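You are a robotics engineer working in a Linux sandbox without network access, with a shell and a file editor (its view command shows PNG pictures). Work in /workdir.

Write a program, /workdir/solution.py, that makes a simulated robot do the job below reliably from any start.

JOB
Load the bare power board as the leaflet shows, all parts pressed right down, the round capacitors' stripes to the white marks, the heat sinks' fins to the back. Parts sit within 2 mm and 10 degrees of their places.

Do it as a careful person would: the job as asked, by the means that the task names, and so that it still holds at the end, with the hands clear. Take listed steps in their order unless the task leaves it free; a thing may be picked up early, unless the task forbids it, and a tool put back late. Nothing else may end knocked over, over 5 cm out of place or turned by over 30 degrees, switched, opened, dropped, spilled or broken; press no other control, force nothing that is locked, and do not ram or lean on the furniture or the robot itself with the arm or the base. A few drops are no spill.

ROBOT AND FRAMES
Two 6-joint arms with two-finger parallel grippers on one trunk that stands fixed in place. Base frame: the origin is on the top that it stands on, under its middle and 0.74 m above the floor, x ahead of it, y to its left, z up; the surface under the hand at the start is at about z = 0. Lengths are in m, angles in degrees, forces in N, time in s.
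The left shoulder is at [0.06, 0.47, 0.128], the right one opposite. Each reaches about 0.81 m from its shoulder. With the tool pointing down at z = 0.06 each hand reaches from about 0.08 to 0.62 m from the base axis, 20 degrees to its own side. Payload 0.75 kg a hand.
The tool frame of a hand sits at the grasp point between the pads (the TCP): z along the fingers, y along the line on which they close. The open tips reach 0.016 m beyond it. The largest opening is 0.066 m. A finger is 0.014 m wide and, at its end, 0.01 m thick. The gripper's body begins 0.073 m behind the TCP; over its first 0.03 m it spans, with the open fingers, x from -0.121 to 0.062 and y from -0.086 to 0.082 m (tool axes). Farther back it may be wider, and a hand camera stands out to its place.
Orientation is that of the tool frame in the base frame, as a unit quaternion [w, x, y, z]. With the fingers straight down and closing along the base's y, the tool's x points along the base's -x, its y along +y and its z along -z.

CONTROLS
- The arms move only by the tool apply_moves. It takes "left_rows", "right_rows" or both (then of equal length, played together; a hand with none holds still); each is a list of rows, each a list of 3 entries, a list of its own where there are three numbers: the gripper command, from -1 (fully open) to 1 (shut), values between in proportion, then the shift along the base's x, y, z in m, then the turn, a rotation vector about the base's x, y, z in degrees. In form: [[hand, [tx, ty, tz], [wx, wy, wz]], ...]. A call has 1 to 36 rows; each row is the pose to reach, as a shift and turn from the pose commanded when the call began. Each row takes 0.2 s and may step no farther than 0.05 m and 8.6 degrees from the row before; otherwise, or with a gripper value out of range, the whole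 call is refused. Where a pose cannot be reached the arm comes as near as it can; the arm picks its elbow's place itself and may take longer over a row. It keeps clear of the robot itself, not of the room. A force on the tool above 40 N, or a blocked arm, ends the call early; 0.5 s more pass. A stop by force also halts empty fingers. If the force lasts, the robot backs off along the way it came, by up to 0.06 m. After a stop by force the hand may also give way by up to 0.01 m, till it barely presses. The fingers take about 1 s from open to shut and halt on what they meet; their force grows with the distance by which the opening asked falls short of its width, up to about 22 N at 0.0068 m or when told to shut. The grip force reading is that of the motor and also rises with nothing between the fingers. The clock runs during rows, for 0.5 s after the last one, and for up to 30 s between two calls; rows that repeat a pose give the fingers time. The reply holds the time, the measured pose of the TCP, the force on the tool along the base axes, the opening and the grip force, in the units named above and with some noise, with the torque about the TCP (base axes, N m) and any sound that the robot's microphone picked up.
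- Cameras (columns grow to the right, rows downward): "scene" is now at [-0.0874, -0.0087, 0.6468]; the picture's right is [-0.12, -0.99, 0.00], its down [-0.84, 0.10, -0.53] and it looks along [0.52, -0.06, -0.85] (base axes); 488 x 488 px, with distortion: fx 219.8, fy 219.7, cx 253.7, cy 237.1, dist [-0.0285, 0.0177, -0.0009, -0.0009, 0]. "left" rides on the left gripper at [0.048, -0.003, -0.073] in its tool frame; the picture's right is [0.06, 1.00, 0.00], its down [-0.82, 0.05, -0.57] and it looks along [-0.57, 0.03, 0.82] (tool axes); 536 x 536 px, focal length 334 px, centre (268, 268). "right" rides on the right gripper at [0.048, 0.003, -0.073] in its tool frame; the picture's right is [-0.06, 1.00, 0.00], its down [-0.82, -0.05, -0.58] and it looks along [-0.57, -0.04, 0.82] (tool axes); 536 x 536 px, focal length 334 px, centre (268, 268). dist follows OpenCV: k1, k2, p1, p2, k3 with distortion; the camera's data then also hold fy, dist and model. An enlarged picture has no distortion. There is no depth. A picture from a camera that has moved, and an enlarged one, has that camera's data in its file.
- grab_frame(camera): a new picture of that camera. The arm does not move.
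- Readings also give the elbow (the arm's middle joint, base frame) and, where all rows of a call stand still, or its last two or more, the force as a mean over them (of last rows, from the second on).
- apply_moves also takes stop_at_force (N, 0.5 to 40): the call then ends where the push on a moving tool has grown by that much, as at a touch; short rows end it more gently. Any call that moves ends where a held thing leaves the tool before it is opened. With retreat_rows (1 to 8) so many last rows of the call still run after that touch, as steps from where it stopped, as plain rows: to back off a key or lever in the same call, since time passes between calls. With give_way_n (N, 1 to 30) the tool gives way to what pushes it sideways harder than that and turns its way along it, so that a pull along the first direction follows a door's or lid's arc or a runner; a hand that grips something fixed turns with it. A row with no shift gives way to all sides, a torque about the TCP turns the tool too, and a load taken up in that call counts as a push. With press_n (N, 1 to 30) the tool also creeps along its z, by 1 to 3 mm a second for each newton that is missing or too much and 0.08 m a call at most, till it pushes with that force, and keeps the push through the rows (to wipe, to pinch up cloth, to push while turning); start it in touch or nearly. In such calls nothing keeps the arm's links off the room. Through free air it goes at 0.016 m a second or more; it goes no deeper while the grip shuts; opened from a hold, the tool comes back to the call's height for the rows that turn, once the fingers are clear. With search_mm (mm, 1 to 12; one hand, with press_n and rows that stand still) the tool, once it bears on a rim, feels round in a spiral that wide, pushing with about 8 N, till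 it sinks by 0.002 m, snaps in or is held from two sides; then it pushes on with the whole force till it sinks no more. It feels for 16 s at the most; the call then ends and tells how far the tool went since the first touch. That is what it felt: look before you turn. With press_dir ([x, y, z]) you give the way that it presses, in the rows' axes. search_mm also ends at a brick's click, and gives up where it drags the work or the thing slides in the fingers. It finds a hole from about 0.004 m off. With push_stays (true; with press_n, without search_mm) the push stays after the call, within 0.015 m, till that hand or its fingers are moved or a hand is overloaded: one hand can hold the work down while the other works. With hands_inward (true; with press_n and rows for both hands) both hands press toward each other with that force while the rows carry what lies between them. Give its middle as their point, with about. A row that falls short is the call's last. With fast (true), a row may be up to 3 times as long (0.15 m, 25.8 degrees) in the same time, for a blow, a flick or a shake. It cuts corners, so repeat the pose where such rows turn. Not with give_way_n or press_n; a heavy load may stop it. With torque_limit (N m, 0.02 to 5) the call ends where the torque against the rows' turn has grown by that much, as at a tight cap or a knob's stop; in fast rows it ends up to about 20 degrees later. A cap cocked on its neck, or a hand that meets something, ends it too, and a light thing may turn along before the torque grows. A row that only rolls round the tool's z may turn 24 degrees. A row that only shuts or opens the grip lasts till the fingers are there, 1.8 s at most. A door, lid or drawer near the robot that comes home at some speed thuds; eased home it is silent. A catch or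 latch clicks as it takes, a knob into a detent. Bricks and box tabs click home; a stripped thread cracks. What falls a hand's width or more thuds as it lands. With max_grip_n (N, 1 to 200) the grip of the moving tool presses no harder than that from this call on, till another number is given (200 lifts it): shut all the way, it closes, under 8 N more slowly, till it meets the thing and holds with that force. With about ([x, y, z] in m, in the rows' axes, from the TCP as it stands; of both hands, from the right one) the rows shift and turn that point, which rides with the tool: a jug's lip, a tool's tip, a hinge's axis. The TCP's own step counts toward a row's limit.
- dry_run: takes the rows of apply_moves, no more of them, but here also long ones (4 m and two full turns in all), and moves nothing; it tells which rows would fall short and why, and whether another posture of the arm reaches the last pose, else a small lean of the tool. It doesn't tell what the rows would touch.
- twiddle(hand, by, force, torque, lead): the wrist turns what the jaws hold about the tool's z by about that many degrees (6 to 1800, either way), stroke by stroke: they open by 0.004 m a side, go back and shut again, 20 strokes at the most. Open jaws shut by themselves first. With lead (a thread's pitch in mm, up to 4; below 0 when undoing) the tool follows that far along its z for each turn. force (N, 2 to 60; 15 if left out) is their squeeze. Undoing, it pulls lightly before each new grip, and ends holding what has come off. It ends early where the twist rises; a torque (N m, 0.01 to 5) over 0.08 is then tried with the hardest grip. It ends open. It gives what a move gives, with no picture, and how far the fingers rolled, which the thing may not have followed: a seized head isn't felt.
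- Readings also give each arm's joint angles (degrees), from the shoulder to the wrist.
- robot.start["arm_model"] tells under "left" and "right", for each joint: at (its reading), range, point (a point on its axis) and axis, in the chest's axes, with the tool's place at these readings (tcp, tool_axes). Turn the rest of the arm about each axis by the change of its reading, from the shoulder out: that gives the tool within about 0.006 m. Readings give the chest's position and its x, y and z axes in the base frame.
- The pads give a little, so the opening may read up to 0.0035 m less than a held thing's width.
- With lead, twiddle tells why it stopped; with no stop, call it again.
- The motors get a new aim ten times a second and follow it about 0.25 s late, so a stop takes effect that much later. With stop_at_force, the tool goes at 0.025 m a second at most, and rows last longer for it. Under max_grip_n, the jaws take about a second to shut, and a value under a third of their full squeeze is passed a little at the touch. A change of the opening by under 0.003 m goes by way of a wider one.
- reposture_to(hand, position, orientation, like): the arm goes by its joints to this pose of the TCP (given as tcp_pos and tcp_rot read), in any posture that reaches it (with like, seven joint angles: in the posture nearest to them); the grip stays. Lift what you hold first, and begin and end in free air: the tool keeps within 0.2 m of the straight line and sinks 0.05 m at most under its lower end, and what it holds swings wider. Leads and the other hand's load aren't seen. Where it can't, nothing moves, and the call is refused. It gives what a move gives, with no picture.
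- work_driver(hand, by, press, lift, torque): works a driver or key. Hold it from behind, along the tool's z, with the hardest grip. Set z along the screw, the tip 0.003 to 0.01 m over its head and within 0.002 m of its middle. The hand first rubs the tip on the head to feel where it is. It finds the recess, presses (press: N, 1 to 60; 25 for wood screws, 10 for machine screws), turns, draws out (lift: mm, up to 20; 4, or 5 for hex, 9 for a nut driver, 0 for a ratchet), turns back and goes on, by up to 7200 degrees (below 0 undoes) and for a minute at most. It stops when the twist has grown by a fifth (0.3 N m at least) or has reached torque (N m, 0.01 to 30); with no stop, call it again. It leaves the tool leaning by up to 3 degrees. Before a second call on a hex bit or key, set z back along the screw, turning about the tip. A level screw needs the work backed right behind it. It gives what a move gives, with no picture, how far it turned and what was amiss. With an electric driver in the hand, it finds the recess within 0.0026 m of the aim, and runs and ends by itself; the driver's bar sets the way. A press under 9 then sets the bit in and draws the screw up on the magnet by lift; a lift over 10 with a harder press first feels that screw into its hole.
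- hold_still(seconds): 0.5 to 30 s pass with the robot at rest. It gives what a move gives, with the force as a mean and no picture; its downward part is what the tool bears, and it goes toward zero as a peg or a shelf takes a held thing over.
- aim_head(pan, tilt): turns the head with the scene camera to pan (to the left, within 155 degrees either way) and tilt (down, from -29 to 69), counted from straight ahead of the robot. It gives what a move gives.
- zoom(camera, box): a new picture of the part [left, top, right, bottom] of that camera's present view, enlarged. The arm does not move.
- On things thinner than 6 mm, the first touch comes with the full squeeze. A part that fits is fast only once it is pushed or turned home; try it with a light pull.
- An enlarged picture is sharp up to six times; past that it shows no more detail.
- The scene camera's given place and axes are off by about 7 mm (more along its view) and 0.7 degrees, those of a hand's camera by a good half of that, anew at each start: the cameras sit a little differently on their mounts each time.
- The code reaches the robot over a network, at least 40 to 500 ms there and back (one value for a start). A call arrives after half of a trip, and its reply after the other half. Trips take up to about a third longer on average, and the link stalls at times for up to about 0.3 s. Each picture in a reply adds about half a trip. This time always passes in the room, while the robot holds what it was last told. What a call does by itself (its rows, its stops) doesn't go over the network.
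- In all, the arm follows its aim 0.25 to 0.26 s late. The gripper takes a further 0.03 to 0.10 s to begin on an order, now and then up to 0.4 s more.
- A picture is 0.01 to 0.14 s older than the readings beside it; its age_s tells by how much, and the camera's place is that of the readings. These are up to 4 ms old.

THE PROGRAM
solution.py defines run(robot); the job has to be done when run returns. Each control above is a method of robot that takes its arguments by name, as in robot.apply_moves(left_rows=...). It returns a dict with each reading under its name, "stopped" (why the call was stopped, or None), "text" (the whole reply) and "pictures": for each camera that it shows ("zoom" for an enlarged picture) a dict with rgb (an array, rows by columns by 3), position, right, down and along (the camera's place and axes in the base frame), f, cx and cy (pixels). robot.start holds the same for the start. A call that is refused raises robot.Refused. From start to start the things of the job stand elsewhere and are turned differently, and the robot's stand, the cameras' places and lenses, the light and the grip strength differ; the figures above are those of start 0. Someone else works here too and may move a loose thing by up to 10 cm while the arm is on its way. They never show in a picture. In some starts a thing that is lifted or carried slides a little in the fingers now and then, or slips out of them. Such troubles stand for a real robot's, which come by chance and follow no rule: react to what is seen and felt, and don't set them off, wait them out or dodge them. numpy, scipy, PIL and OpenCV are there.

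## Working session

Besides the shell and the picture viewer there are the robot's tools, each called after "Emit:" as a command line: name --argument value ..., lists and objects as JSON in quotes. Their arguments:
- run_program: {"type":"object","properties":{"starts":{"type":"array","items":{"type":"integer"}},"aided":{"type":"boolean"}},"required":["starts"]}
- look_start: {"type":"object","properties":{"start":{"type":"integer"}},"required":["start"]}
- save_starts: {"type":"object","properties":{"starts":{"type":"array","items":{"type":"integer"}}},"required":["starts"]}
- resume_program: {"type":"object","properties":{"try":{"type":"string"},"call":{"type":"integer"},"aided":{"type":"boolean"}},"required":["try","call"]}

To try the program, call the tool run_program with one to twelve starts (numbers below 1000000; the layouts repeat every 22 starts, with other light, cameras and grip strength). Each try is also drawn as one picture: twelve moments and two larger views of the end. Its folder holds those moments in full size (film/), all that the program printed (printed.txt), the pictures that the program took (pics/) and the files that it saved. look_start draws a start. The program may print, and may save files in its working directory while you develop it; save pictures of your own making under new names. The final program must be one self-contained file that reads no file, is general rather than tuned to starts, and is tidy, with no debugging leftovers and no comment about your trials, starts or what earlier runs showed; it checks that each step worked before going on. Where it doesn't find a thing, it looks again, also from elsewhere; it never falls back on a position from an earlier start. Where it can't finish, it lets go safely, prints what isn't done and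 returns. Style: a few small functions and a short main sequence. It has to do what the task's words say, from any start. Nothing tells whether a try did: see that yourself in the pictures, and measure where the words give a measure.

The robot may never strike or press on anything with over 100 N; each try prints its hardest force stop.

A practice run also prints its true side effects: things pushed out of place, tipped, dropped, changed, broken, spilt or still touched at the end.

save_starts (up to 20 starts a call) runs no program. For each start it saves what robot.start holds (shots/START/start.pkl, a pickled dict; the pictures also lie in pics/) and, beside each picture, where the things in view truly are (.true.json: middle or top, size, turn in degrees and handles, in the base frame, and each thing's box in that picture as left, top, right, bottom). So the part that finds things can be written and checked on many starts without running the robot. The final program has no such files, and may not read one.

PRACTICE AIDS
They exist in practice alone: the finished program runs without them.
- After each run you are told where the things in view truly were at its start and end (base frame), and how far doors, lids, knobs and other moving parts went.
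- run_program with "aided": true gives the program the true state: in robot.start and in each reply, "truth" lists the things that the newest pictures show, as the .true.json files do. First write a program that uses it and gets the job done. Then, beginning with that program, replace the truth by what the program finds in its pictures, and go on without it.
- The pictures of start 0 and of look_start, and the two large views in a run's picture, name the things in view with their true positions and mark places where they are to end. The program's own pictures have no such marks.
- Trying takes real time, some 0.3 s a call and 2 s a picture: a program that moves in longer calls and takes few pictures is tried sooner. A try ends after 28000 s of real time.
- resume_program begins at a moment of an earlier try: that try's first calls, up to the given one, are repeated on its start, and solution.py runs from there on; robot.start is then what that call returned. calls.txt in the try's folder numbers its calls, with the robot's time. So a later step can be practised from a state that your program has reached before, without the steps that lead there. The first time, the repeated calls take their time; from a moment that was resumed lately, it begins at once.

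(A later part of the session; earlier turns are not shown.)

Emit:
run_program --starts '[0]' --aided true

```text
start 0: the program ran to its end; ended at 5 s after 6 calls; force stops 0; side effects: none; picture: runs/003_start0/film.png
truly, at the start (base frame, m): bare power board middle [0.35, -0.085, 0.026], turned -90.0 degrees; main transformer middle [0.278, 0.377, 0.02], turned 163.0 degrees; standby transformer middle [0.53, -0.374, 0.012], turned -120.0 degrees; output capacitor middle [0.35, -0.3, 0.025], turned -90.0 degrees; output capacitor middle [0.319, -0.559, 0.008], turned -6.0 degrees; output capacitor middle [0.35, 0.215, 0.025], turned -90.0 degrees; line choke middle [0.498, 0.4, 0.009], turned 140.0 degrees; ring choke middle [0.13, -0.312, 0.012], turned -128.0 degrees; mains capacitor middle [0.499, -0.306, 0.013], turned 78.0 degrees; mains capacitor middle [0.216, -0.301, 0.017], turned -74.0 degrees; relay middle [0.168, -0.342, 0.011], turned 64.0 degrees; bridge rectifier middle [0.322, 0.347, 0.01], turned 91.0 degrees; mains header middle [0.243, 0.353, 0.012], turned 75.0 degrees; output header middle [0.429, -0.548, 0.005], turned -160.0 degrees; heat sink middle [0.523, 0.245, 0.017], turned 97.0 degrees; heat sink middle [0.182, -0.422, 0.012], turned -72.0 degrees
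truly, at the end (base frame, m): bare power board middle [0.35, -0.085, 0.026], turned -90.0 degrees; main transformer middle [0.278, 0.377, 0.02], turned 163.0 degrees; standby transformer middle [0.53, -0.374, 0.012], turned -120.0 degrees; output capacitor middle [0.35, -0.3, 0.025], turned -90.0 degrees; output capacitor middle [0.319, -0.559, 0.008], turned -6.0 degrees; output capacitor middle [0.35, 0.215, 0.025], turned -90.0 degrees; line choke middle [0.498, 0.4, 0.009], turned 140.0 degrees; ring choke middle [0.13, -0.312, 0.012], turned -128.0 degrees; mains capacitor middle [0.499, -0.306, 0.013], turned 78.0 degrees; mains capacitor middle [0.216, -0.301, 0.017], turned -74.0 degrees; relay middle [0.168, -0.342, 0.011], turned 64.0 degrees; bridge rectifier middle [0.322, 0.347, 0.01], turned 91.0 degrees; mains header middle [0.243, 0.353, 0.012], turned 75.0 degrees; output header middle [0.429, -0.548, 0.005], turned -160.0 degrees; heat sink middle [0.523, 0.245, 0.017], turned 97.0 degrees; heat sink middle [0.182, -0.422, 0.012], turned -72.0 degrees
['Refused', 'start']
time: 2.7
left_tcp_pos: [0.3468, 0.2666, 0.2269]
left_tcp_rot: [-0.009, 0.001, 1.0, 0.005]
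left_contact_force: [6.4, -4.8, 2.7]
left_wrist_torque: [0.1, 0.14, 0.0]
left_gripper_width: 0.0661
left_grip_force: 0.1
left_joint angles: [35.3, -0.8, 0.0, 91.1, 0.1, 90.8, 35.2]
left_elbow: [0.1082, 0.4376, 0.4291]
right_tcp_pos: [0.2864, -0.411, 0.3215]
right_tcp_rot: [-0.004, -0.001, 1.0, 0.0]
right_contact_force: [5.5, 1.5, 4.6]
right_wrist_torque: [-0.03, -0.15, -0.06]
right_gripper_width: 0.066
right_grip_force: 0.0
right_joint angles: [14.5, -20.6, 0.0, 92.9, 0.1, 108.3, 14.3]
right_elbow: [0.0137, -0.4799, 0.4294]
left joints allow a turn about the tool's z of: [210.0, -140.0]
right joints allow a turn about the tool's z of: [160.0, -190.0]
chest position: [0.0, -0.0001, 0.1279]
chest axes: [[1.0, 0.0, 0.0], [0.0, 1.0, 0.0], [0.0, 0.0, 1.0]]
head pan, tilt: [-6.8, 58.1]
dict_keys([])
taken
5.90 times; it has an f, cx and cy of its own
{'position': array([-0.0874, -0.0087,  0.6468]), 'right': array([-0.1192, -0.9929,  0.    ]), 'down': array([-0.8432,  0.1012, -0.528 ]), 'along': array([ 0.5243, -0.0629, -0.8492]), 'f': 1296.2, 'cx': 140.8, 'cy': 635.9, 'age_s': 0.099, 'rgb': (488, 488, 3)}
```

```bash
cd /workdir; ls -R runs/003_start0 | head -50; cat runs/003_start0/calls.txt; python3 -c "
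import cv2,glob,numpy as np
f=sorted(glob.glob('runs/003_start0/pics/*zoom*.png'))
print(f)
a=[cv2.resize(cv2.imread(x),None,fx=2,fy=2,interpolation=cv2.INTER_CUBIC) for x in f]
cv2.imwrite('/tmp/a.png',np.vstack([np.hstack(a[:2]),np.hstack(a[2:])]))"
```

```text
runs/003_start0:
calls.txt
film
film.png
pics
printed.txt
solution.py

runs/003_start0/film:
00_0s.png
01_0s.png
02_0s.png
03_3s.png
04_3s.png
05_3s.png
06_3s.png
07_3s.png
08_3s.png
09_5s.png
10_5s.png
11_5s.png

runs/003_start0/pics:
000_left.json
000_left.png
000_right.json
000_right.png
000_scene.json
000_scene.png
002_scene.json
002_scene.png
003_zoom.json
003_zoom.png
004_zoom.json
004_zoom.png
005_zoom.json
005_zoom.png
006_zoom.json
006_zoom.png
1 2.7 s apply_moves
2 3.0 s grab_frame
3 3.5 s zoom
4 4.0 s zoom
5 4.5 s zoom
6 5.0 s zoom
['runs/003_start0/pics/003_zoom.png', 'runs/003_start0/pics/004_zoom.png', 'runs/003_start0/pics/005_zoom.png', 'runs/003_start0/pics/006_zoom.png']
```

View /tmp/a.png

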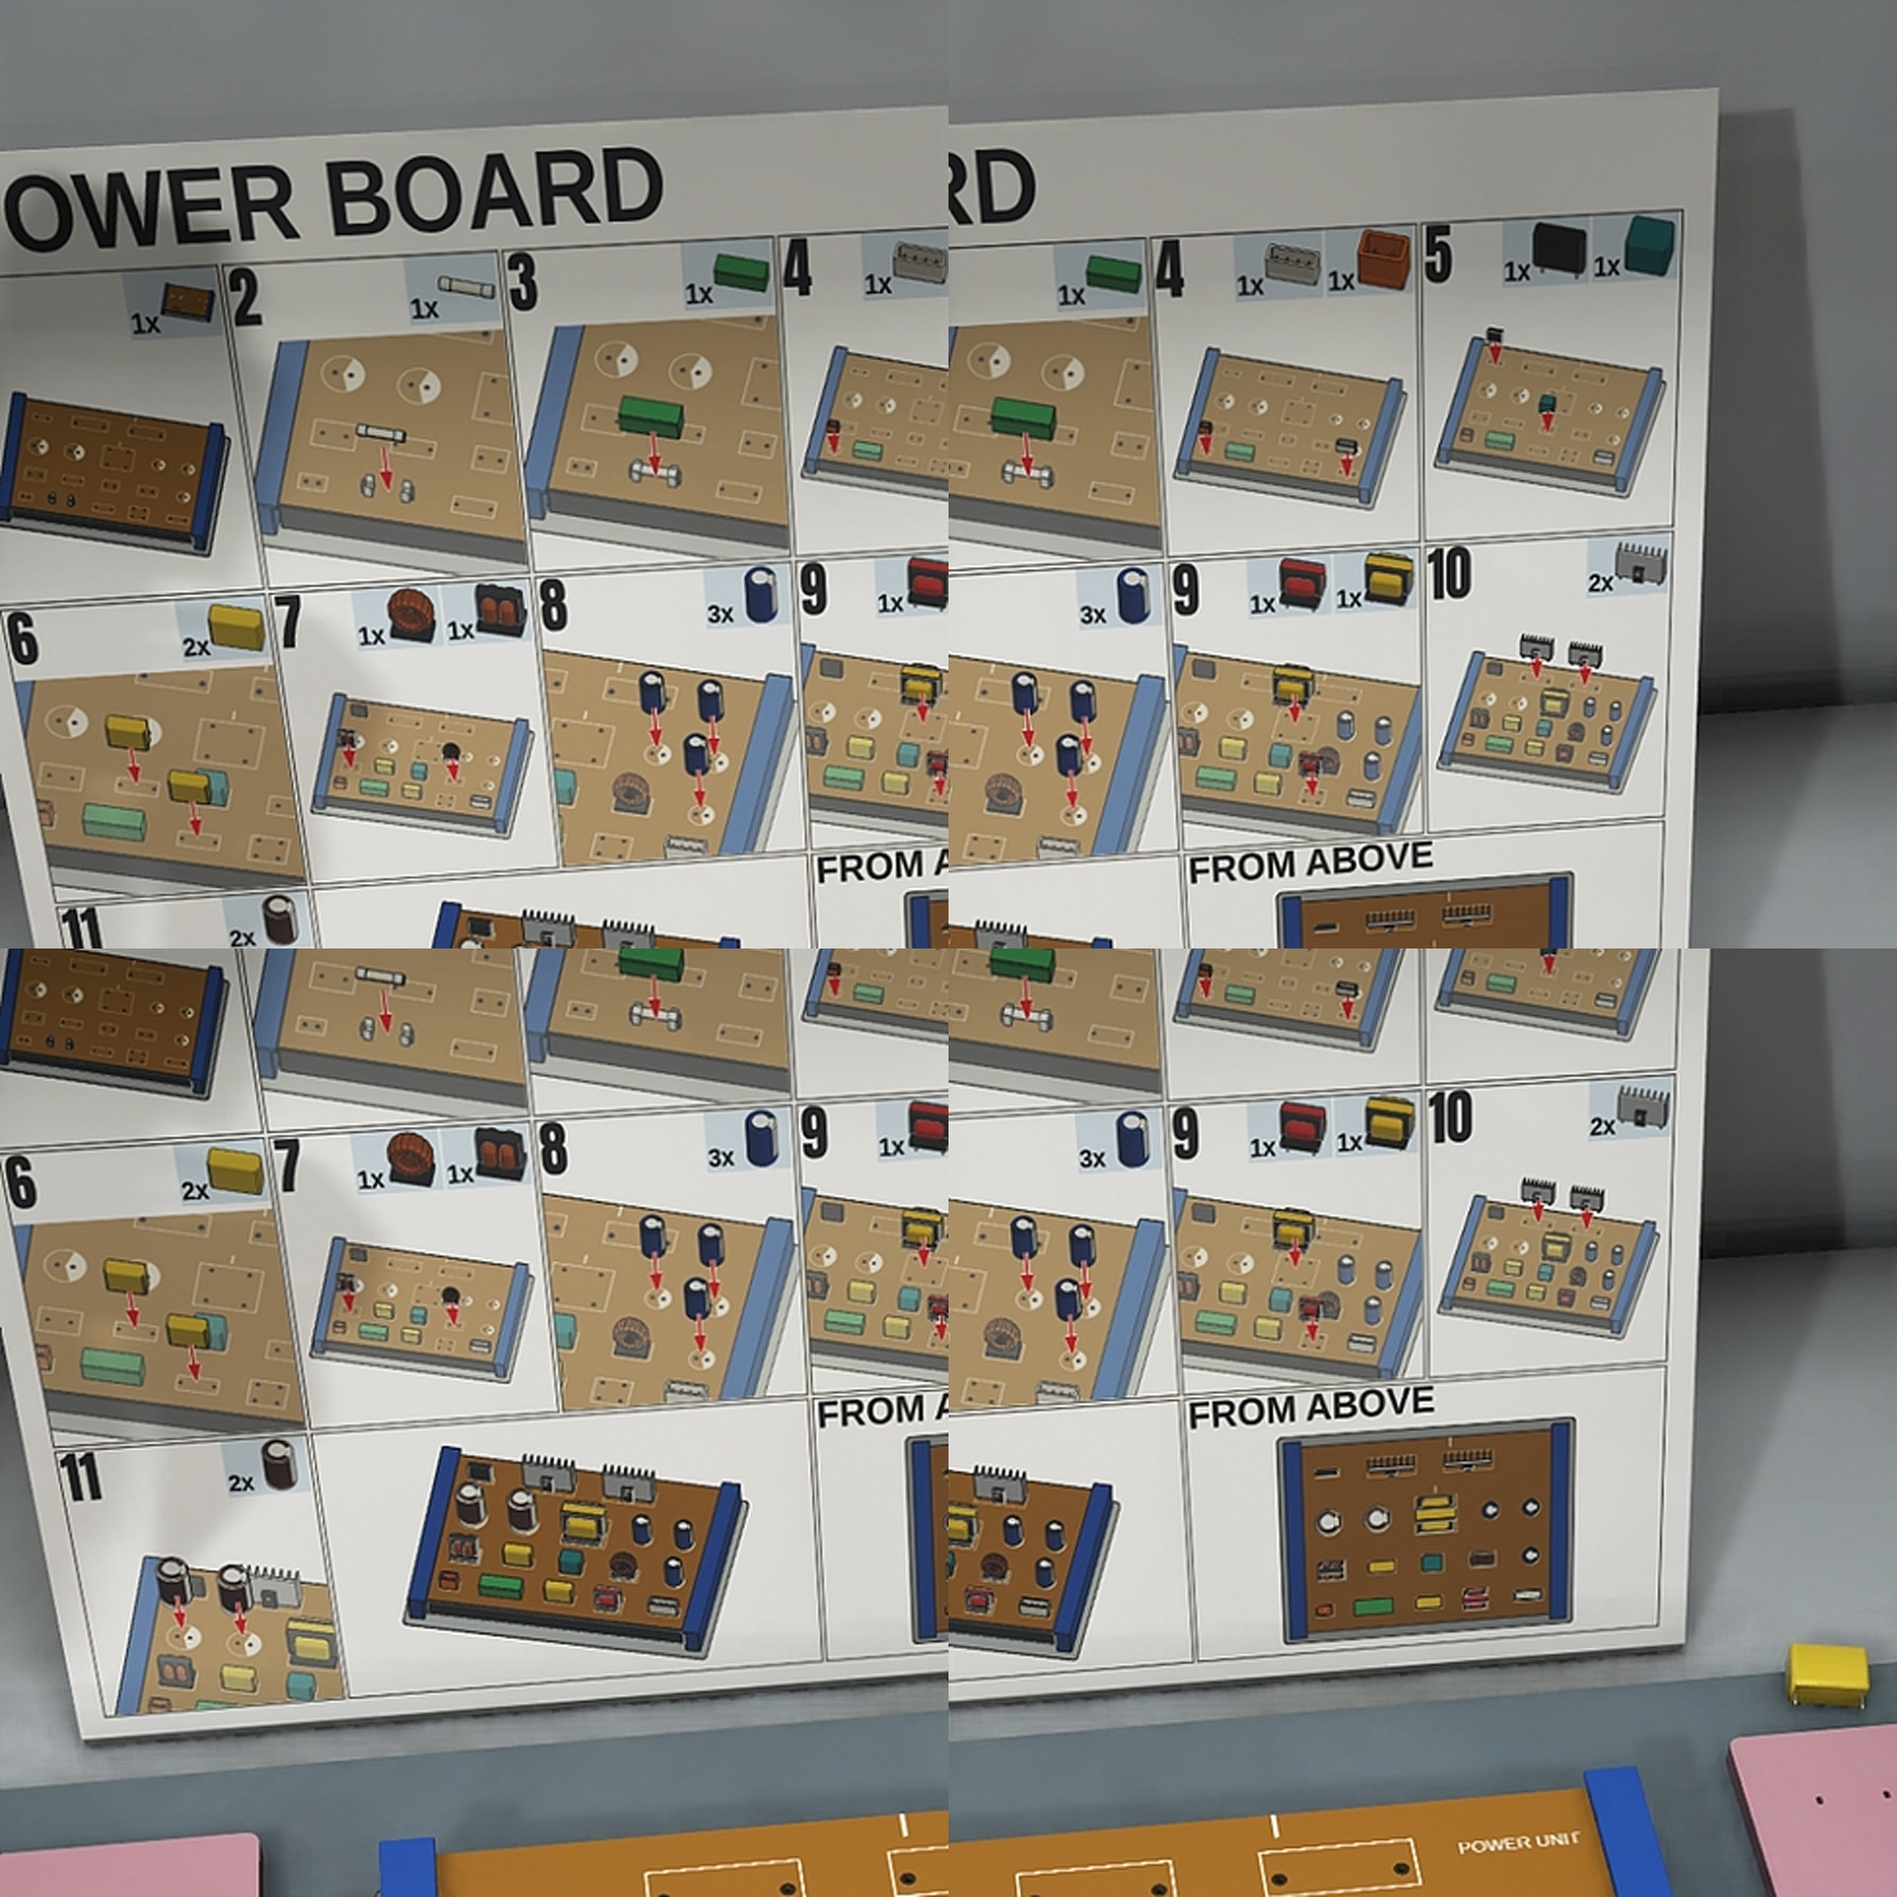

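View /workdir/runs/003_start0/film.png

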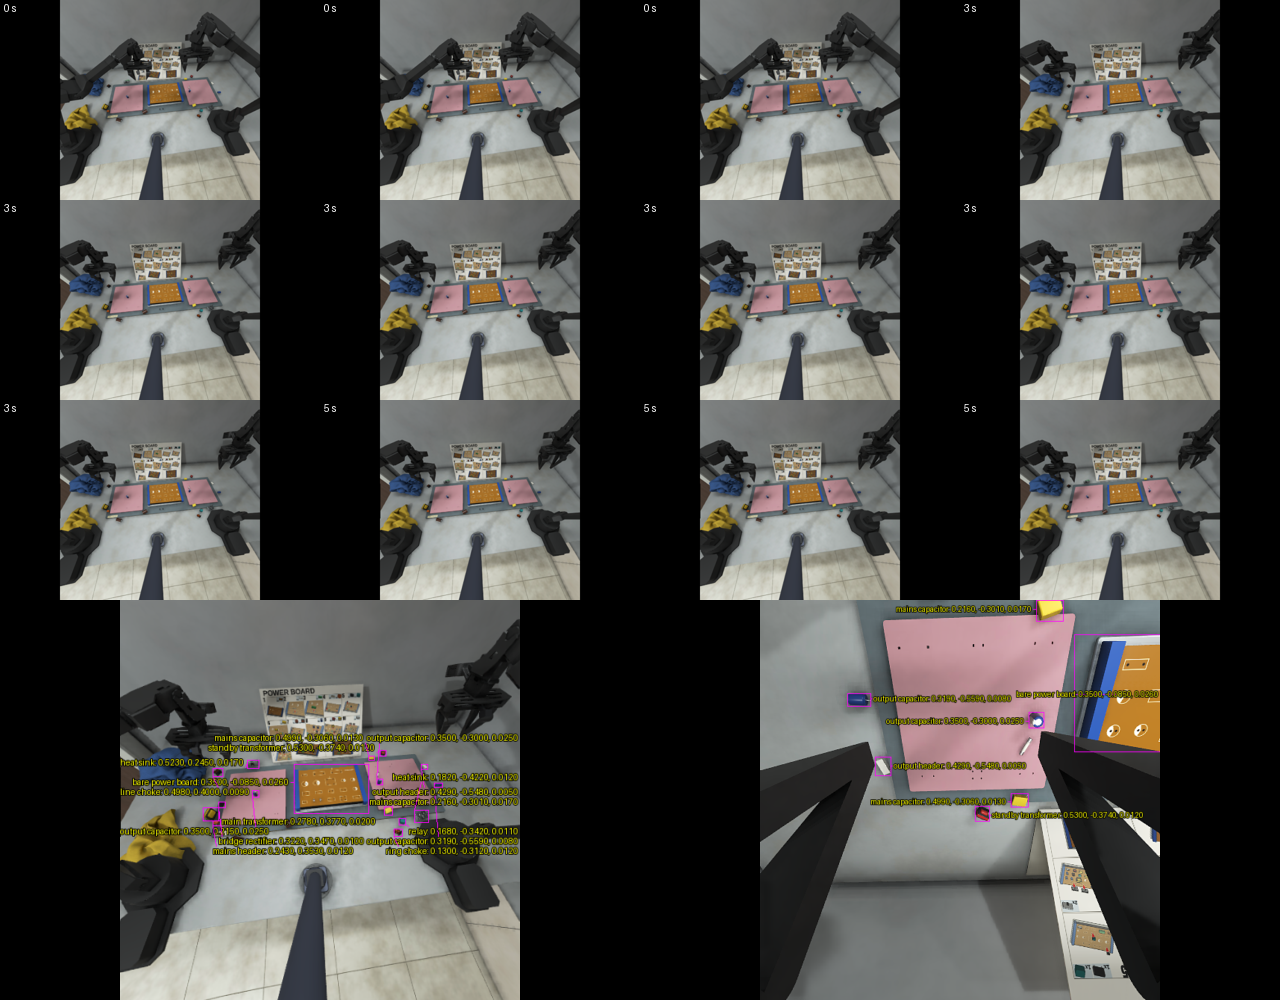

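```bash
mkdir -p /workdir/dev; cd /workdir
cat > dev/ex.py <<'E'
import numpy as np, time, pickle, os
from scipy.spatial.transform import Rotation as Rot
def quatR(q): return Rot.from_quat([q[1],q[2],q[3],q[0]]).as_matrix()
DOWN=np.diag([-1.,1,-1])
def Rz(a): return Rot.from_euler('z',a,degrees=True).as_matrix()
def Ry(a): return Rot.from_euler('y',a,degrees=True).as_matrix()
def Rx(a): return Rot.from_euler('x',a,degrees=True).as_matrix()
class X:
    def __init__(s,robot):
        s.robot=robot; s.r=dict(robot.start); s.g={'left':-1,'right':-1}; s.log=[]
    def upd(s,r):
        s.r.update(r); return r
    def pose(s,h): return np.array(s.r[h+'_tcp_pos']),quatR(s.r[h+'_tcp_rot'])
    def go(s,h,p,R=None,g=None,step=0.04,**kw):
        p0,R0=s.pose(h)
        if g is not None: s.g[h]=g
        d=np.array(p)-p0; w=np.zeros(3) if R is None else Rot.from_matrix(R@R0.T).as_rotvec(degrees=True)
        n=int(max(1,np.ceil(np.linalg.norm(d)/step),np.ceil(np.linalg.norm(w)/8)))
        rows=[[s.g[h],(d*i/n).tolist(),(w*i/n).tolist()] for i in range(1,n+1)]
        return s.upd(s.robot.apply_moves(**{h+'_rows':rows},**kw))
    def shot(s,cam,box=None,tag=''):
        t=time.time()
        r=s.robot.grab_frame(camera=cam) if box is None else s.robot.zoom(camera=cam,box=[float(b) for b in box])
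        p=r['pictures'][cam if box is None else 'zoom']
        s.log.append(dict(tag=tag,cam=cam,pic=p,truth=r.get('truth'),read={k:v for k,v in s.r.items() if k not in('pictures','text','truth','arm_model')}))
        return p
    def save(s,name):
        pickle.dump(s.log,open(name,'wb'))
def proj(p,P):
    d=np.array(P)-p['position']
    z=d@p['along']
    return np.stack([p['cx']+p['f']*(d@p['right'])/z,p['cy']+p['f']*(d@p['down'])/z],-1)
E
cat > solution.py <<'E'
import sys; sys.path.insert(0,'/workdir/dev')
from ex import *
def run(robot):
    print(os.getcwd(), os.cpu_count())
    x=X(robot); t0=time.time()
    x.go('left',[0.3,0.35,0.25],DOWN)
    print('t',time.time()-t0)
    R=Ry(20)@DOWN
    x.go('right',[0.33,-0.1,0.17],R)
    print('t',time.time()-t0, x.r['text'])
    x.shot('right')
    print('t',time.time()-t0)
    x.go('right',[0.33,-0.1,0.17],R,g=1)
    x.go('right',[0.33,-0.1,0.17],R,g=1)
    x.shot('right')
    x.go('right',[0.33,-0.1,0.17],R,g=-1)
    x.go('right',[0.33,-0.1,0.17],R,g=-1)
    for pos in ([0.39,-0.15,0.12],[0.39,-0.05,0.12],[0.33,-0.15,0.12],[0.33,-0.02,0.12]):
        x.go('right',pos,Ry(25)@DOWN)
        x.shot('right')
    x.go('right',[0.29,-0.02,0.07],DOWN)
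    x.shot('right')
    x.shot('right',[168,60,368,260])
    print('t',time.time()-t0)
    x.save('log.pkl')
E
```

```text
(no output)
```

Emit:
run_program --starts '[0]'

```text
start 0: the program ran to its end; ended at 21 s after 19 calls; force stops 0; side effects: none; picture: runs/004_start0/film.png
truly, at the start (base frame, m): bare power board middle [0.35, -0.085, 0.026], turned -90.0 degrees; main transformer middle [0.278, 0.377, 0.02], turned 163.0 degrees; standby transformer middle [0.53, -0.374, 0.012], turned -120.0 degrees; output capacitor middle [0.35, -0.3, 0.025], turned -90.0 degrees; output capacitor middle [0.319, -0.559, 0.008], turned -6.0 degrees; output capacitor middle [0.35, 0.215, 0.025], turned -90.0 degrees; line choke middle [0.498, 0.4, 0.009], turned 140.0 degrees; ring choke middle [0.13, -0.312, 0.012], turned -128.0 degrees; mains capacitor middle [0.499, -0.306, 0.013], turned 78.0 degrees; mains capacitor middle [0.216, -0.301, 0.017], turned -74.0 degrees; relay middle [0.168, -0.342, 0.011], turned 64.0 degrees; bridge rectifier middle [0.322, 0.347, 0.01], turned 91.0 degrees; mains header middle [0.243, 0.353, 0.012], turned 75.0 degrees; output header middle [0.429, -0.548, 0.005], turned -160.0 degrees; heat sink middle [0.523, 0.245, 0.017], turned 97.0 degrees; heat sink middle [0.182, -0.422, 0.012], turned -72.0 degrees
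truly, at the end (base frame, m): bare power board middle [0.35, -0.085, 0.026], turned -90.0 degrees; main transformer middle [0.278, 0.377, 0.02], turned 163.0 degrees; standby transformer middle [0.53, -0.374, 0.012], turned -120.0 degrees; output capacitor middle [0.35, -0.3, 0.025], turned -90.0 degrees; output capacitor middle [0.35, 0.215, 0.025], turned -90.0 degrees; line choke middle [0.498, 0.4, 0.009], turned 140.0 degrees; ring choke middle [0.13, -0.312, 0.012], turned -128.0 degrees; mains capacitor middle [0.216, -0.301, 0.017], turned -74.0 degrees; relay middle [0.168, -0.342, 0.011], turned 64.0 degrees; bridge rectifier middle [0.322, 0.347, 0.01], turned 91.0 degrees; mains header middle [0.243, 0.353, 0.012], turned 75.0 degrees; heat sink middle [0.523, 0.245, 0.017], turned 97.0 degrees; heat sink middle [0.182, -0.422, 0.012], turned -72.0 degrees; reservoir capacitor middle [0.207, 0.077, 0.02], turned 23.0 degrees; reservoir capacitor middle [0.167, 0.264, 0.012], turned 160.0 degrees; fuse cover middle [0.542, 0.244, 0.007], turned 106.0 degrees
/workdir/runs/004_start0 2
t 4.214137077331543
t 6.619333982467651 time: 4.2
left_tcp_pos: [0.3005, 0.349, 0.2541]
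left_tcp_rot: [-0.001, -0.002, 1.0, -0.005]
left_contact_force: [5.2, -3.2, 2.1]
left_wrist_torque: [0.04, -0.12, 0.01]
left_gripper_width: 0.0661
left_grip_force: 0.0
left_joint angles: [26.2, -17.0, 0.0, 102.8, 0.6, 94.0, 26.4]
left_elbow: [0.0335, 0.486, 0.4336]
right_tcp_pos: [0.3258, -0.1028, 0.1688]
right_tcp_rot: [-0.172, 0.0, 0.985, -0.004]
right_contact_force: [-7.7, -8.3, -3.3]
right_wrist_torque: [-0.01, -0.11, 0.01]
right_gripper_width: 0.066
right_grip_force: 0.0
right_joint angles: [47.9, 28.9, 0.0, 62.0, 14.6, 102.6, 49.3]
right_elbow: [0.1931, -0.323, 0.361]
right joints allow a turn about the tool's z of: [120.0, -220.0]
chest position: [0.0, -0.0001, 0.1279]
chest axes: [[1.0, 0.0, 0.0], [0.0, 1.0, 0.0], [0.0, 0.0, 1.0]]
head pan, tilt: [-6.8, 58.1]
t 8.038448333740234
t 39.48308730125427
```

```bash
cd /workdir; cat > dev/mont.py <<'E'
import cv2,sys,numpy as np,glob
def mont(ims,cols,out,size=None):
    ims=[cv2.imread(i) if isinstance(i,str) else i for i in ims]
    if size: ims=[cv2.resize(i,(size,size),interpolation=cv2.INTER_AREA if i.shape[0]>size else cv2.INTER_CUBIC) for i in ims]
    while len(ims)%cols: ims.append(np.zeros_like(ims[0]))
    cv2.imwrite(out,np.vstack([np.hstack(ims[i:i+cols]) for i in range(0,len(ims),cols)]))
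if __name__=='__main__':
    mont(sys.argv[4:],int(sys.argv[2]),sys.argv[1],int(sys.argv[3]))
E
python3 dev/mont.py /tmp/a.png 3 536 $(ls runs/004_start0/pics/*.png | grep -v 000_); cat runs/004_start0/calls.txt
```

```text
1 2.4 s apply_moves
2 4.2 s apply_moves
3 4.5 s grab_frame
4 6.2 s apply_moves
5 7.3 s apply_moves
6 7.7 s grab_frame
7 9.4 s apply_moves
8 10.4 s apply_moves
9 11.9 s apply_moves
10 12.2 s grab_frame
11 13.9 s apply_moves
12 14.2 s grab_frame
13 16.0 s apply_moves
14 16.4 s grab_frame
15 18.2 s apply_moves
16 18.5 s grab_frame
17 20.3 s apply_moves
18 20.6 s grab_frame
19 21.1 s zoom
```

View /tmp/a.png

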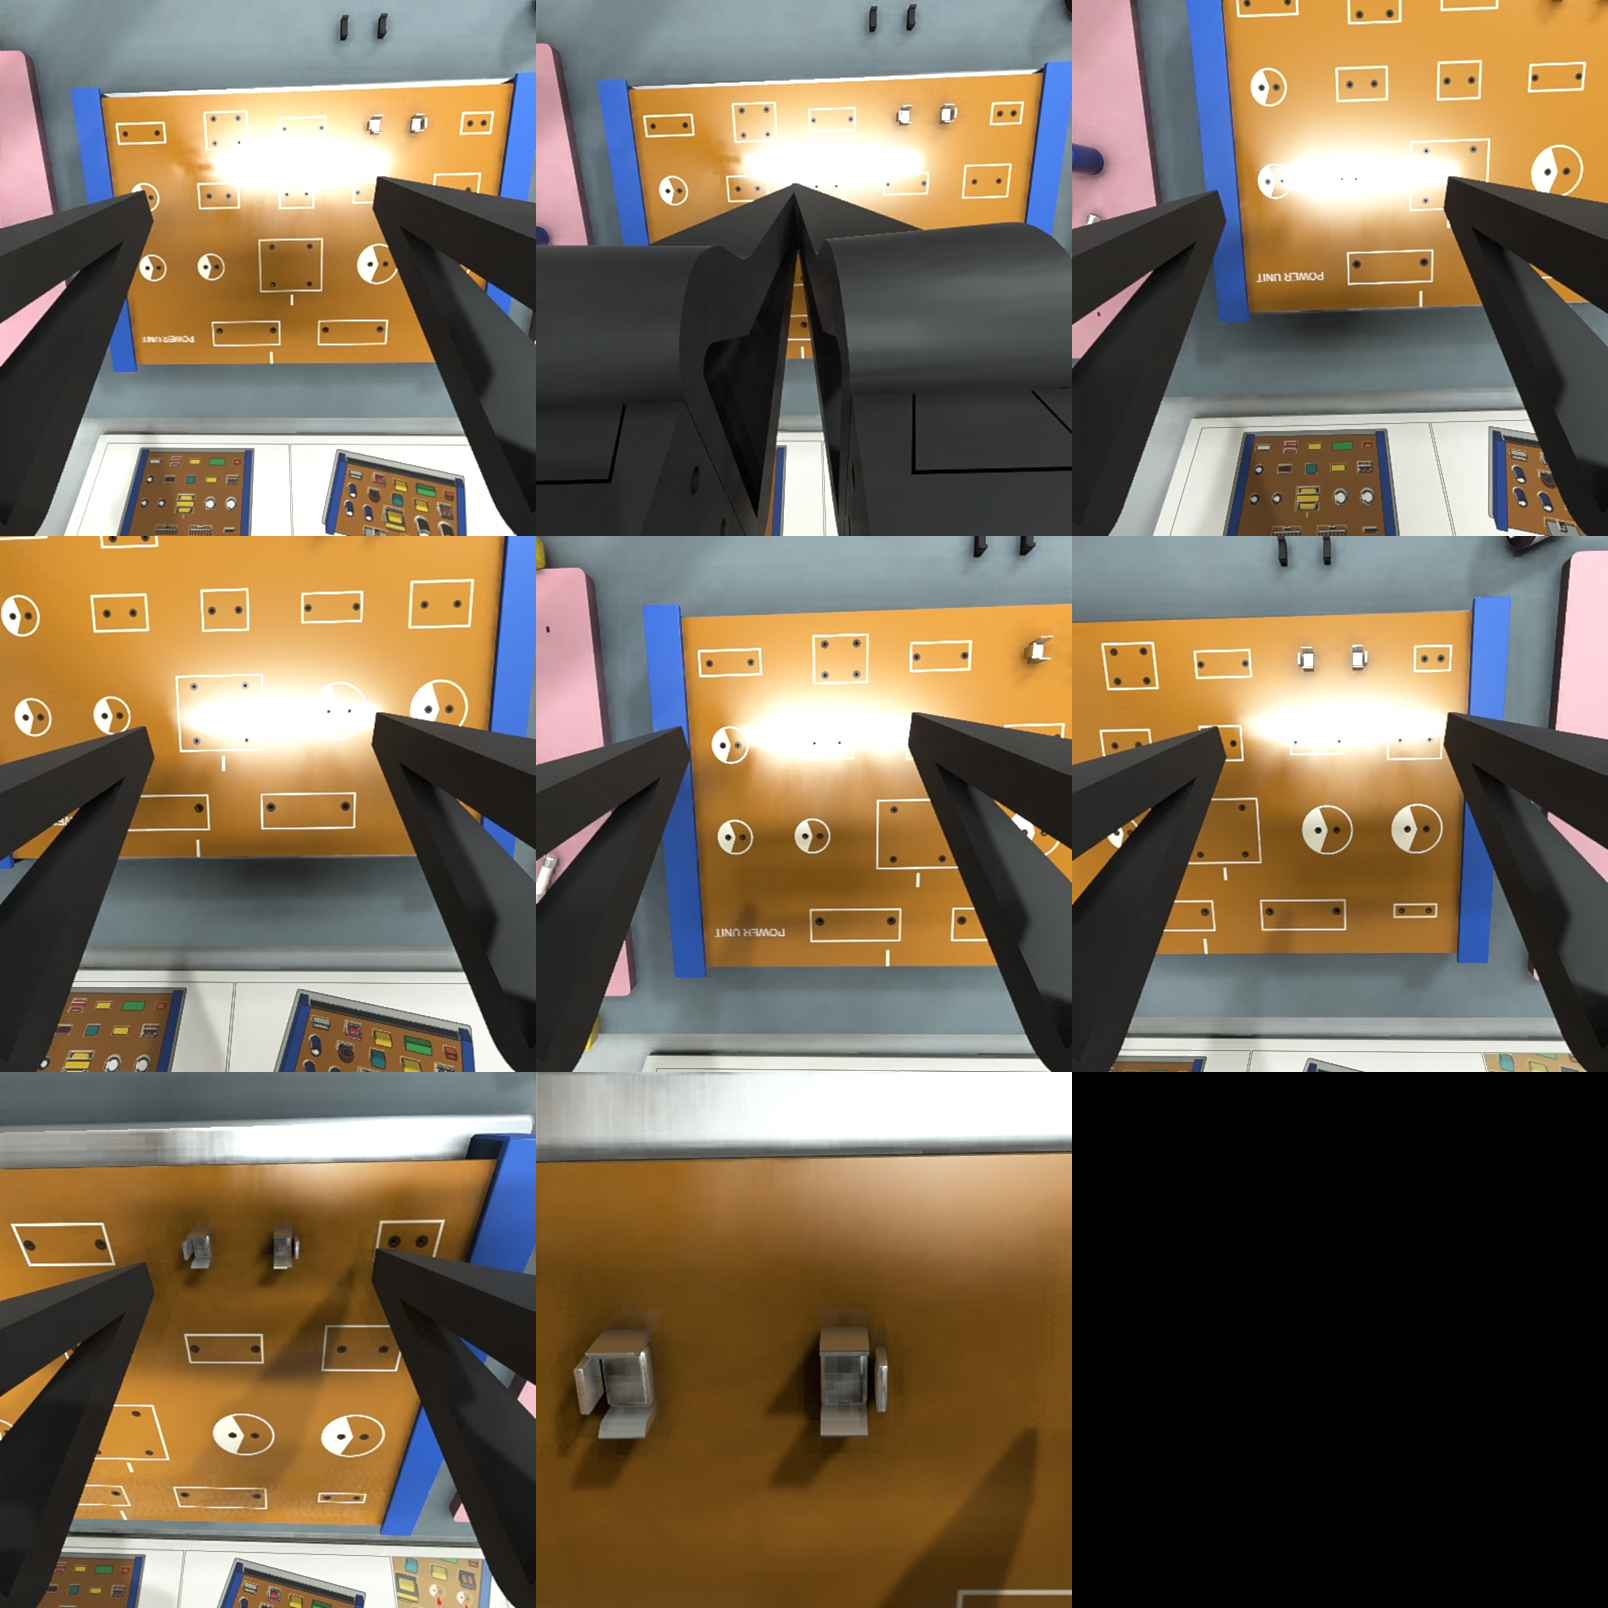

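```bash
cd /workdir; pip list 2>/dev/null | head -30; which gcc cc g++; python3 --version; lscpu | grep -E "Model name|Flags" | cut -c1-200
cat >> dev/ex.py <<'E'
BASE={'left':np.array([0.06,0.47,0.128]),'right':np.array([0.06,-0.47,0.128])}
def radial(h,P):
    d=np.array(P)-BASE[h]; return np.degrees(np.arctan2(d[1],d[0])),np.hypot(d[0],d[1])
CAMP=np.array([0.048,0,-0.073]); CAMZ=np.array([-0.57,0,0.82])
def alltruth(start):
    import json
    T={}
    for c in('scene','left','right'):
        for t in json.load(open(f'/workdir/shots/{start}/pics/000_{c}.true.json'))['things']:
            T[(t['name'],tuple(t['centre']))]=t
    return list(T.values())
E
cat > solution.py <<'E'
import sys; sys.path.insert(0,'/workdir/dev')
from ex import *
def run(robot):
    x=X(robot); t0=time.time()
    T={}
    def add(r):
        for t in r.get('truth') or []: T[(t['name'],tuple(t['centre']))]=t
    add(robot.start)
    for h,sg in(('left',1),('right',-1)):
        x.go(h,[0.3,sg*0.35,0.28],DOWN)
        x.shot(h,tag='survey'); add(x.log[-1])
    x.shot('scene',tag='survey'); add(x.log[-1])
    done=set()
    for h,sg in(('left',1),('right',-1)):
        while True:
            p0=x.pose(h)[0]
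            todo=[k for k in T if k not in done and k[1][1]*sg>0 and 'board' not in k[0]]
            if not todo: break
            k=min(todo,key=lambda k:np.linalg.norm(np.array(k[1])-p0)); done.add(k)
            P=np.array(k[1]); az,r=radial(h,P)
            if r>0.62: continue
            az=np.clip(az,-60,60)
            R=Rz(az*0.7)@Ry(10 if 0.2<r<0.5 else 0)@DOWN
            look=R@np.array([-0.40,0,0.917])
            x.go(h,P-look*0.16-R@CAMP,R)
            p=x.shot(h,tag='wide:'+k[0]); add(x.log[-1])
            u=proj(p,P)
            # re-centre on the true box
            tt=[t for t in x.log[-1]['truth'] if tuple(t['centre'])==k[1]]
            if tt: b=tt[0]['box']; u=np.array([(b[0]+b[2])/2,(b[1]+b[3])/2]); s=max(50,0.62*max(b[2]-b[0],b[3]-b[1]))
            else: s=80
            u=np.clip(u,s,536-s)
            x.shot(h,[u[0]-s,u[1]-s,u[0]+s,u[1]+s],tag='zoom:'+k[0]); x.log[-1]['key']=T[k]
        x.go(h,[0.25,sg*0.4,0.28],DOWN)
    print('t',t0,time.time()-t0,len(T))
    x.save('log.pkl')
E
```

```text
Python 3.13.15
which: no gcc in (/usr/local/sbin:/usr/local/bin:/usr/sbin:/usr/bin:/sbin:/bin)
which: no cc in (/usr/local/sbin:/usr/local/bin:/usr/sbin:/usr/bin:/sbin:/bin)
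which: no g++ in (/usr/local/sbin:/usr/local/bin:/usr/sbin:/usr/bin:/sbin:/bin)
bash: lscpu: command not found
```

Emit:
run_program --starts '[1,2,5,9]' --aided true

```text
start 1: the program crashed; ended at 7 s after 7 calls; force stops 0; side effects: none; picture: runs/005_start1/film.png
truly, at the start (base frame, m): bare power board middle [0.35, 0.015, 0.026], turned -90.0 degrees; main transformer middle [0.418, 0.492, 0.017], turned 109.0 degrees; standby transformer middle [0.136, -0.15, 0.012], turned 32.0 degrees; output capacitor middle [0.35, -0.2, 0.025], turned -90.0 degrees; output capacitor middle [0.346, -0.467, 0.008], turned 158.0 degrees; output capacitor middle [0.35, 0.315, 0.025], turned -90.0 degrees; line choke middle [0.541, 0.398, 0.009], turned -95.0 degrees; mains capacitor middle [0.497, -0.253, 0.013], turned -163.0 degrees; mains capacitor middle [0.206, -0.234, 0.013], turned 135.0 degrees; relay middle [0.153, -0.028, 0.011], turned -135.0 degrees; bridge rectifier middle [0.492, 0.138, 0.01], turned -50.0 degrees; mains header middle [0.167, 0.253, 0.008], turned 29.0 degrees; output header middle [0.242, -0.451, 0.005], turned 103.0 degrees; heat sink middle [0.54, 0.343, 0.008], turned -35.0 degrees; heat sink middle [0.168, -0.367, 0.012], turned -60.0 degrees; reservoir capacitor middle [0.255, 0.23, 0.03], turned -90.0 degrees
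truly, at the end (base frame, m): bare power board middle [0.35, 0.015, 0.026], turned -90.0 degrees; main transformer middle [0.418, 0.492, 0.017], turned 109.0 degrees; standby transformer middle [0.136, -0.15, 0.012], turned 32.0 degrees; output capacitor middle [0.35, -0.2, 0.025], turned -90.0 degrees; output capacitor middle [0.346, -0.467, 0.008], turned 158.0 degrees; output capacitor middle [0.35, 0.315, 0.025], turned -90.0 degrees; line choke middle [0.541, 0.398, 0.009], turned -95.0 degrees; ring choke middle [0.48, -0.417, 0.017], turned -132.0 degrees; mains capacitor middle [0.497, -0.253, 0.013], turned -163.0 degrees; mains capacitor middle [0.206, -0.234, 0.013], turned 135.0 degrees; relay middle [0.153, -0.028, 0.011], turned -135.0 degrees; bridge rectifier middle [0.492, 0.138, 0.01], turned -50.0 degrees; mains header middle [0.167, 0.253, 0.008], turned 29.0 degrees; output header middle [0.242, -0.451, 0.005], turned 103.0 degrees; heat sink middle [0.54, 0.343, 0.008], turned -35.0 degrees; heat sink middle [0.168, -0.367, 0.012], turned -60.0 degrees
Traceback (most recent call last):
  File "solution.py", line 30, in run
    if tt: b=tt[0]['box']; u=np.array([(b[0]+b[2])/2,(b[1]+b[3])/2]); s=max(50,0.62*max(b[2]-b[0],b[3]-b[1]))
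             ~~~~~^^^^^^^
KeyError: 'box'

start 2: the program crashed; ended at 6 s after 7 calls; force stops 0; side effects: none; picture: runs/005_start2/film.png
truly, at the start (base frame, m): bare power board middle [0.35, 0.015, 0.026], turned -90.0 degrees; main transformer middle [0.37, 0.48, 0.021], turned -74.0 degrees; standby transformer middle [0.547, -0.36, 0.012], turned -9.0 degrees; output capacitor middle [0.35, -0.2, 0.025], turned -90.0 degrees; output capacitor middle [0.392, -0.432, 0.015], turned -71.0 degrees; output capacitor middle [0.35, 0.315, 0.025], turned -90.0 degrees; line choke middle [0.348, 0.177, 0.016], turned -172.0 degrees; ring choke middle [0.263, -0.46, 0.007], turned -78.0 degrees; mains capacitor middle [0.445, -0.2, 0.022], turned -90.0 degrees; mains capacitor middle [0.153, -0.217, 0.006], turned 74.0 degrees; relay middle [0.419, -0.423, 0.015], turned -110.0 degrees; bridge rectifier middle [0.499, 0.221, 0.01], turned -173.0 degrees; mains header middle [0.48, 0.159, 0.012], turned -29.0 degrees; output header middle [0.528, -0.254, 0.005], turned -167.0 degrees; heat sink middle [0.521, 0.317, 0.013], turned -144.0 degrees; heat sink middle [0.239, -0.324, 0.032], turned 18.0 degrees
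truly, at the end (base frame, m): bare power board middle [0.35, 0.015, 0.026], turned -90.0 degrees; main transformer middle [0.37, 0.48, 0.021], turned -74.0 degrees; standby transformer middle [0.547, -0.36, 0.012], turned -9.0 degrees; output capacitor middle [0.35, -0.2, 0.025], turned -90.0 degrees; output capacitor middle [0.392, -0.432, 0.015], turned -91.0 degrees; output capacitor middle [0.35, 0.315, 0.025], turned -90.0 degrees; line choke middle [0.348, 0.177, 0.016], turned -172.0 degrees; ring choke middle [0.263, -0.46, 0.007], turned -78.0 degrees; mains capacitor middle [0.445, -0.2, 0.022], turned -90.0 degrees; mains capacitor middle [0.153, -0.217, 0.006], turned 74.0 degrees; relay middle [0.419, -0.423, 0.015], turned -110.0 degrees; bridge rectifier middle [0.499, 0.221, 0.01], turned -173.0 degrees; mains header middle [0.48, 0.159, 0.012], turned -29.0 degrees; output header middle [0.528, -0.254, 0.005], turned -167.0 degrees; heat sink middle [0.521, 0.317, 0.013], turned -144.0 degrees; heat sink middle [0.239, -0.323, 0.031], turned 17.0 degrees
Traceback (most recent call last):
  File "solution.py", line 30, in run
    if tt: b=tt[0]['box']; u=np.array([(b[0]+b[2])/2,(b[1]+b[3])/2]); s=max(50,0.62*max(b[2]-b[0],b[3]-b[1]))
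             ~~~~~^^^^^^^
KeyError: 'box'

start 5: the program crashed; ended at 6 s after 7 calls; force stops 0; side effects: none; picture: runs/005_start5/film.png
truly, at the start (base frame, m): bare power board middle [0.358, 0.022, 0.026], turned 99.0 degrees; main transformer middle [0.157, 0.294, 0.017], turned -75.0 degrees; standby transformer middle [0.319, -0.47, 0.012], turned 64.0 degrees; output capacitor middle [0.375, -0.142, 0.015], turned -177.0 degrees; output capacitor middle [0.411, -0.452, 0.015], turned 85.0 degrees; output capacitor middle [0.35, 0.315, 0.025], turned -90.0 degrees; line choke middle [0.171, 0.337, 0.013], turned -173.0 degrees; ring choke middle [0.167, 0.038, 0.007], turned -168.0 degrees; mains capacitor middle [0.539, -0.244, 0.006], turned 108.0 degrees; mains capacitor middle [0.204, -0.219, 0.013], turned 70.0 degrees; relay middle [0.506, -0.178, 0.018], turned -90.0 degrees; output header middle [0.206, -0.277, 0.012], turned -10.0 degrees; heat sink middle [0.199, -0.364, 0.015], turned 89.0 degrees; reservoir capacitor middle [0.161, 0.184, 0.012], turned -119.0 degrees; reservoir capacitor middle [0.196, 0.435, 0.019], turned -90.0 degrees; ceramic fuse middle [0.259, -0.196, 0.018], turned -167.0 degrees
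truly, at the end (base frame, m): bare power board middle [0.358, 0.022, 0.026], turned 99.0 degrees; main transformer middle [0.157, 0.294, 0.017], turned -75.0 degrees; standby transformer middle [0.319, -0.47, 0.012], turned 64.0 degrees; output capacitor middle [0.375, -0.142, 0.015], turned -177.0 degrees; output capacitor middle [0.411, -0.452, 0.015], turned 85.0 degrees; output capacitor middle [0.35, 0.315, 0.025], turned -90.0 degrees; line choke middle [0.171, 0.337, 0.013], turned -173.0 degrees; ring choke middle [0.167, 0.038, 0.007], turned -168.0 degrees; mains capacitor middle [0.539, -0.244, 0.006], turned 108.0 degrees; mains capacitor middle [0.204, -0.219, 0.013], turned 70.0 degrees; relay middle [0.506, -0.178, 0.018], turned -90.0 degrees; bridge rectifier middle [0.504, 0.346, 0.01], turned 143.0 degrees; mains header middle [0.39, 0.456, 0.012], turned 66.0 degrees; output header middle [0.206, -0.277, 0.012], turned -10.0 degrees; heat sink middle [0.447, 0.315, 0.028], turned -90.0 degrees; heat sink middle [0.199, -0.364, 0.015], turned 89.0 degrees
Traceback (most recent call last):
  File "solution.py", line 30, in run
    if tt: b=tt[0]['box']; u=np.array([(b[0]+b[2])/2,(b[1]+b[3])/2]); s=max(50,0.62*max(b[2]-b[0],b[3]-b[1]))
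             ~~~~~^^^^^^^
KeyError: 'box'

start 9: the program crashed; ended at 8 s after 7 calls; force stops 0; side effects: none; picture: runs/005_start9/film.png
truly, at the start (base frame, m): bare power board middle [0.403, 0.023, 0.026], turned -88.0 degrees; main transformer middle [0.537, 0.334, 0.02], turned 172.0 degrees; standby transformer middle [0.148, -0.32, 0.012], turned -144.0 degrees; output capacitor middle [0.35, -0.2, 0.025], turned -90.0 degrees; output capacitor middle [0.36, -0.425, 0.015], turned -62.0 degrees; output capacitor middle [0.35, 0.315, 0.025], turned -90.0 degrees; line choke middle [0.168, 0.098, 0.009], turned -65.0 degrees; ring choke middle [0.162, -0.238, 0.007], turned 90.0 degrees; mains capacitor middle [0.472, -0.173, 0.022], turned -51.0 degrees; mains capacitor middle [0.161, -0.184, 0.006], turned 74.0 degrees; relay middle [0.273, -0.016, 0.018], turned 118.0 degrees; bridge rectifier middle [0.189, 0.308, 0.01], turned -110.0 degrees; mains header middle [0.492, 0.446, 0.012], turned -15.0 degrees; output header middle [0.487, -0.273, 0.017], turned 173.0 degrees; heat sink middle [0.516, 0.277, 0.013], turned 99.0 degrees; heat sink middle [0.271, -0.462, 0.008], turned -6.0 degrees
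truly, at the end (base frame, m): bare power board middle [0.403, 0.023, 0.026], turned -88.0 degrees; main transformer middle [0.537, 0.334, 0.02], turned 172.0 degrees; standby transformer middle [0.148, -0.32, 0.012], turned -144.0 degrees; output capacitor middle [0.35, -0.2, 0.025], turned -90.0 degrees; output capacitor middle [0.36, -0.425, 0.015], turned -62.0 degrees; output capacitor middle [0.35, 0.315, 0.025], turned -90.0 degrees; line choke middle [0.168, 0.098, 0.009], turned -65.0 degrees; ring choke middle [0.162, -0.238, 0.007], turned 90.0 degrees; mains capacitor middle [0.472, -0.173, 0.022], turned -51.0 degrees; mains capacitor middle [0.161, -0.184, 0.006], turned 74.0 degrees; relay middle [0.273, -0.016, 0.018], turned 118.0 degrees; bridge rectifier middle [0.189, 0.308, 0.01], turned -110.0 degrees; mains header middle [0.492, 0.446, 0.012], turned -15.0 degrees; output header middle [0.487, -0.273, 0.017], turned 173.0 degrees; heat sink middle [0.516, 0.277, 0.013], turned 99.0 degrees; heat sink middle [0.271, -0.462, 0.008], turned -6.0 degrees
Traceback (most recent call last):
  File "solution.py", line 30, in run
    if tt: b=tt[0]['box']; u=np.array([(b[0]+b[2])/2,(b[1]+b[3])/2]); s=max(50,0.62*max(b[2]-b[0],b[3]-b[1]))
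             ~~~~~^^^^^^^
KeyError: 'box'
```

```bash
cd /workdir; python3 - <<'E'
s=open('solution.py').read()
a=s.index("            p=x.shot(h,tag='wide"); b=s.index("            u=np.clip")
s=s[:a]+"""            pos,Rm=x.pose(h)
            c=robot.start['pictures'][h]; R0=quatR(robot.start[h+'_tcp_rot']); M=Rm@R0.T
            p=dict(c,position=pos+M@(c['position']-robot.start[h+'_tcp_pos']),right=M@c['right'],down=M@c['down'],along=M@c['along'])
            u=proj(p,P)+np.array([0,-8]); s=38+1100*max(T[k]['size'])
"""+s[b:]
s=s.replace("x.log[-1]['key']=T[k]","x.log[-1]['key']=T[k]; add(x.log[-1])")
open('solution.py','w').write(s)
E
```

```text
(no output)
```

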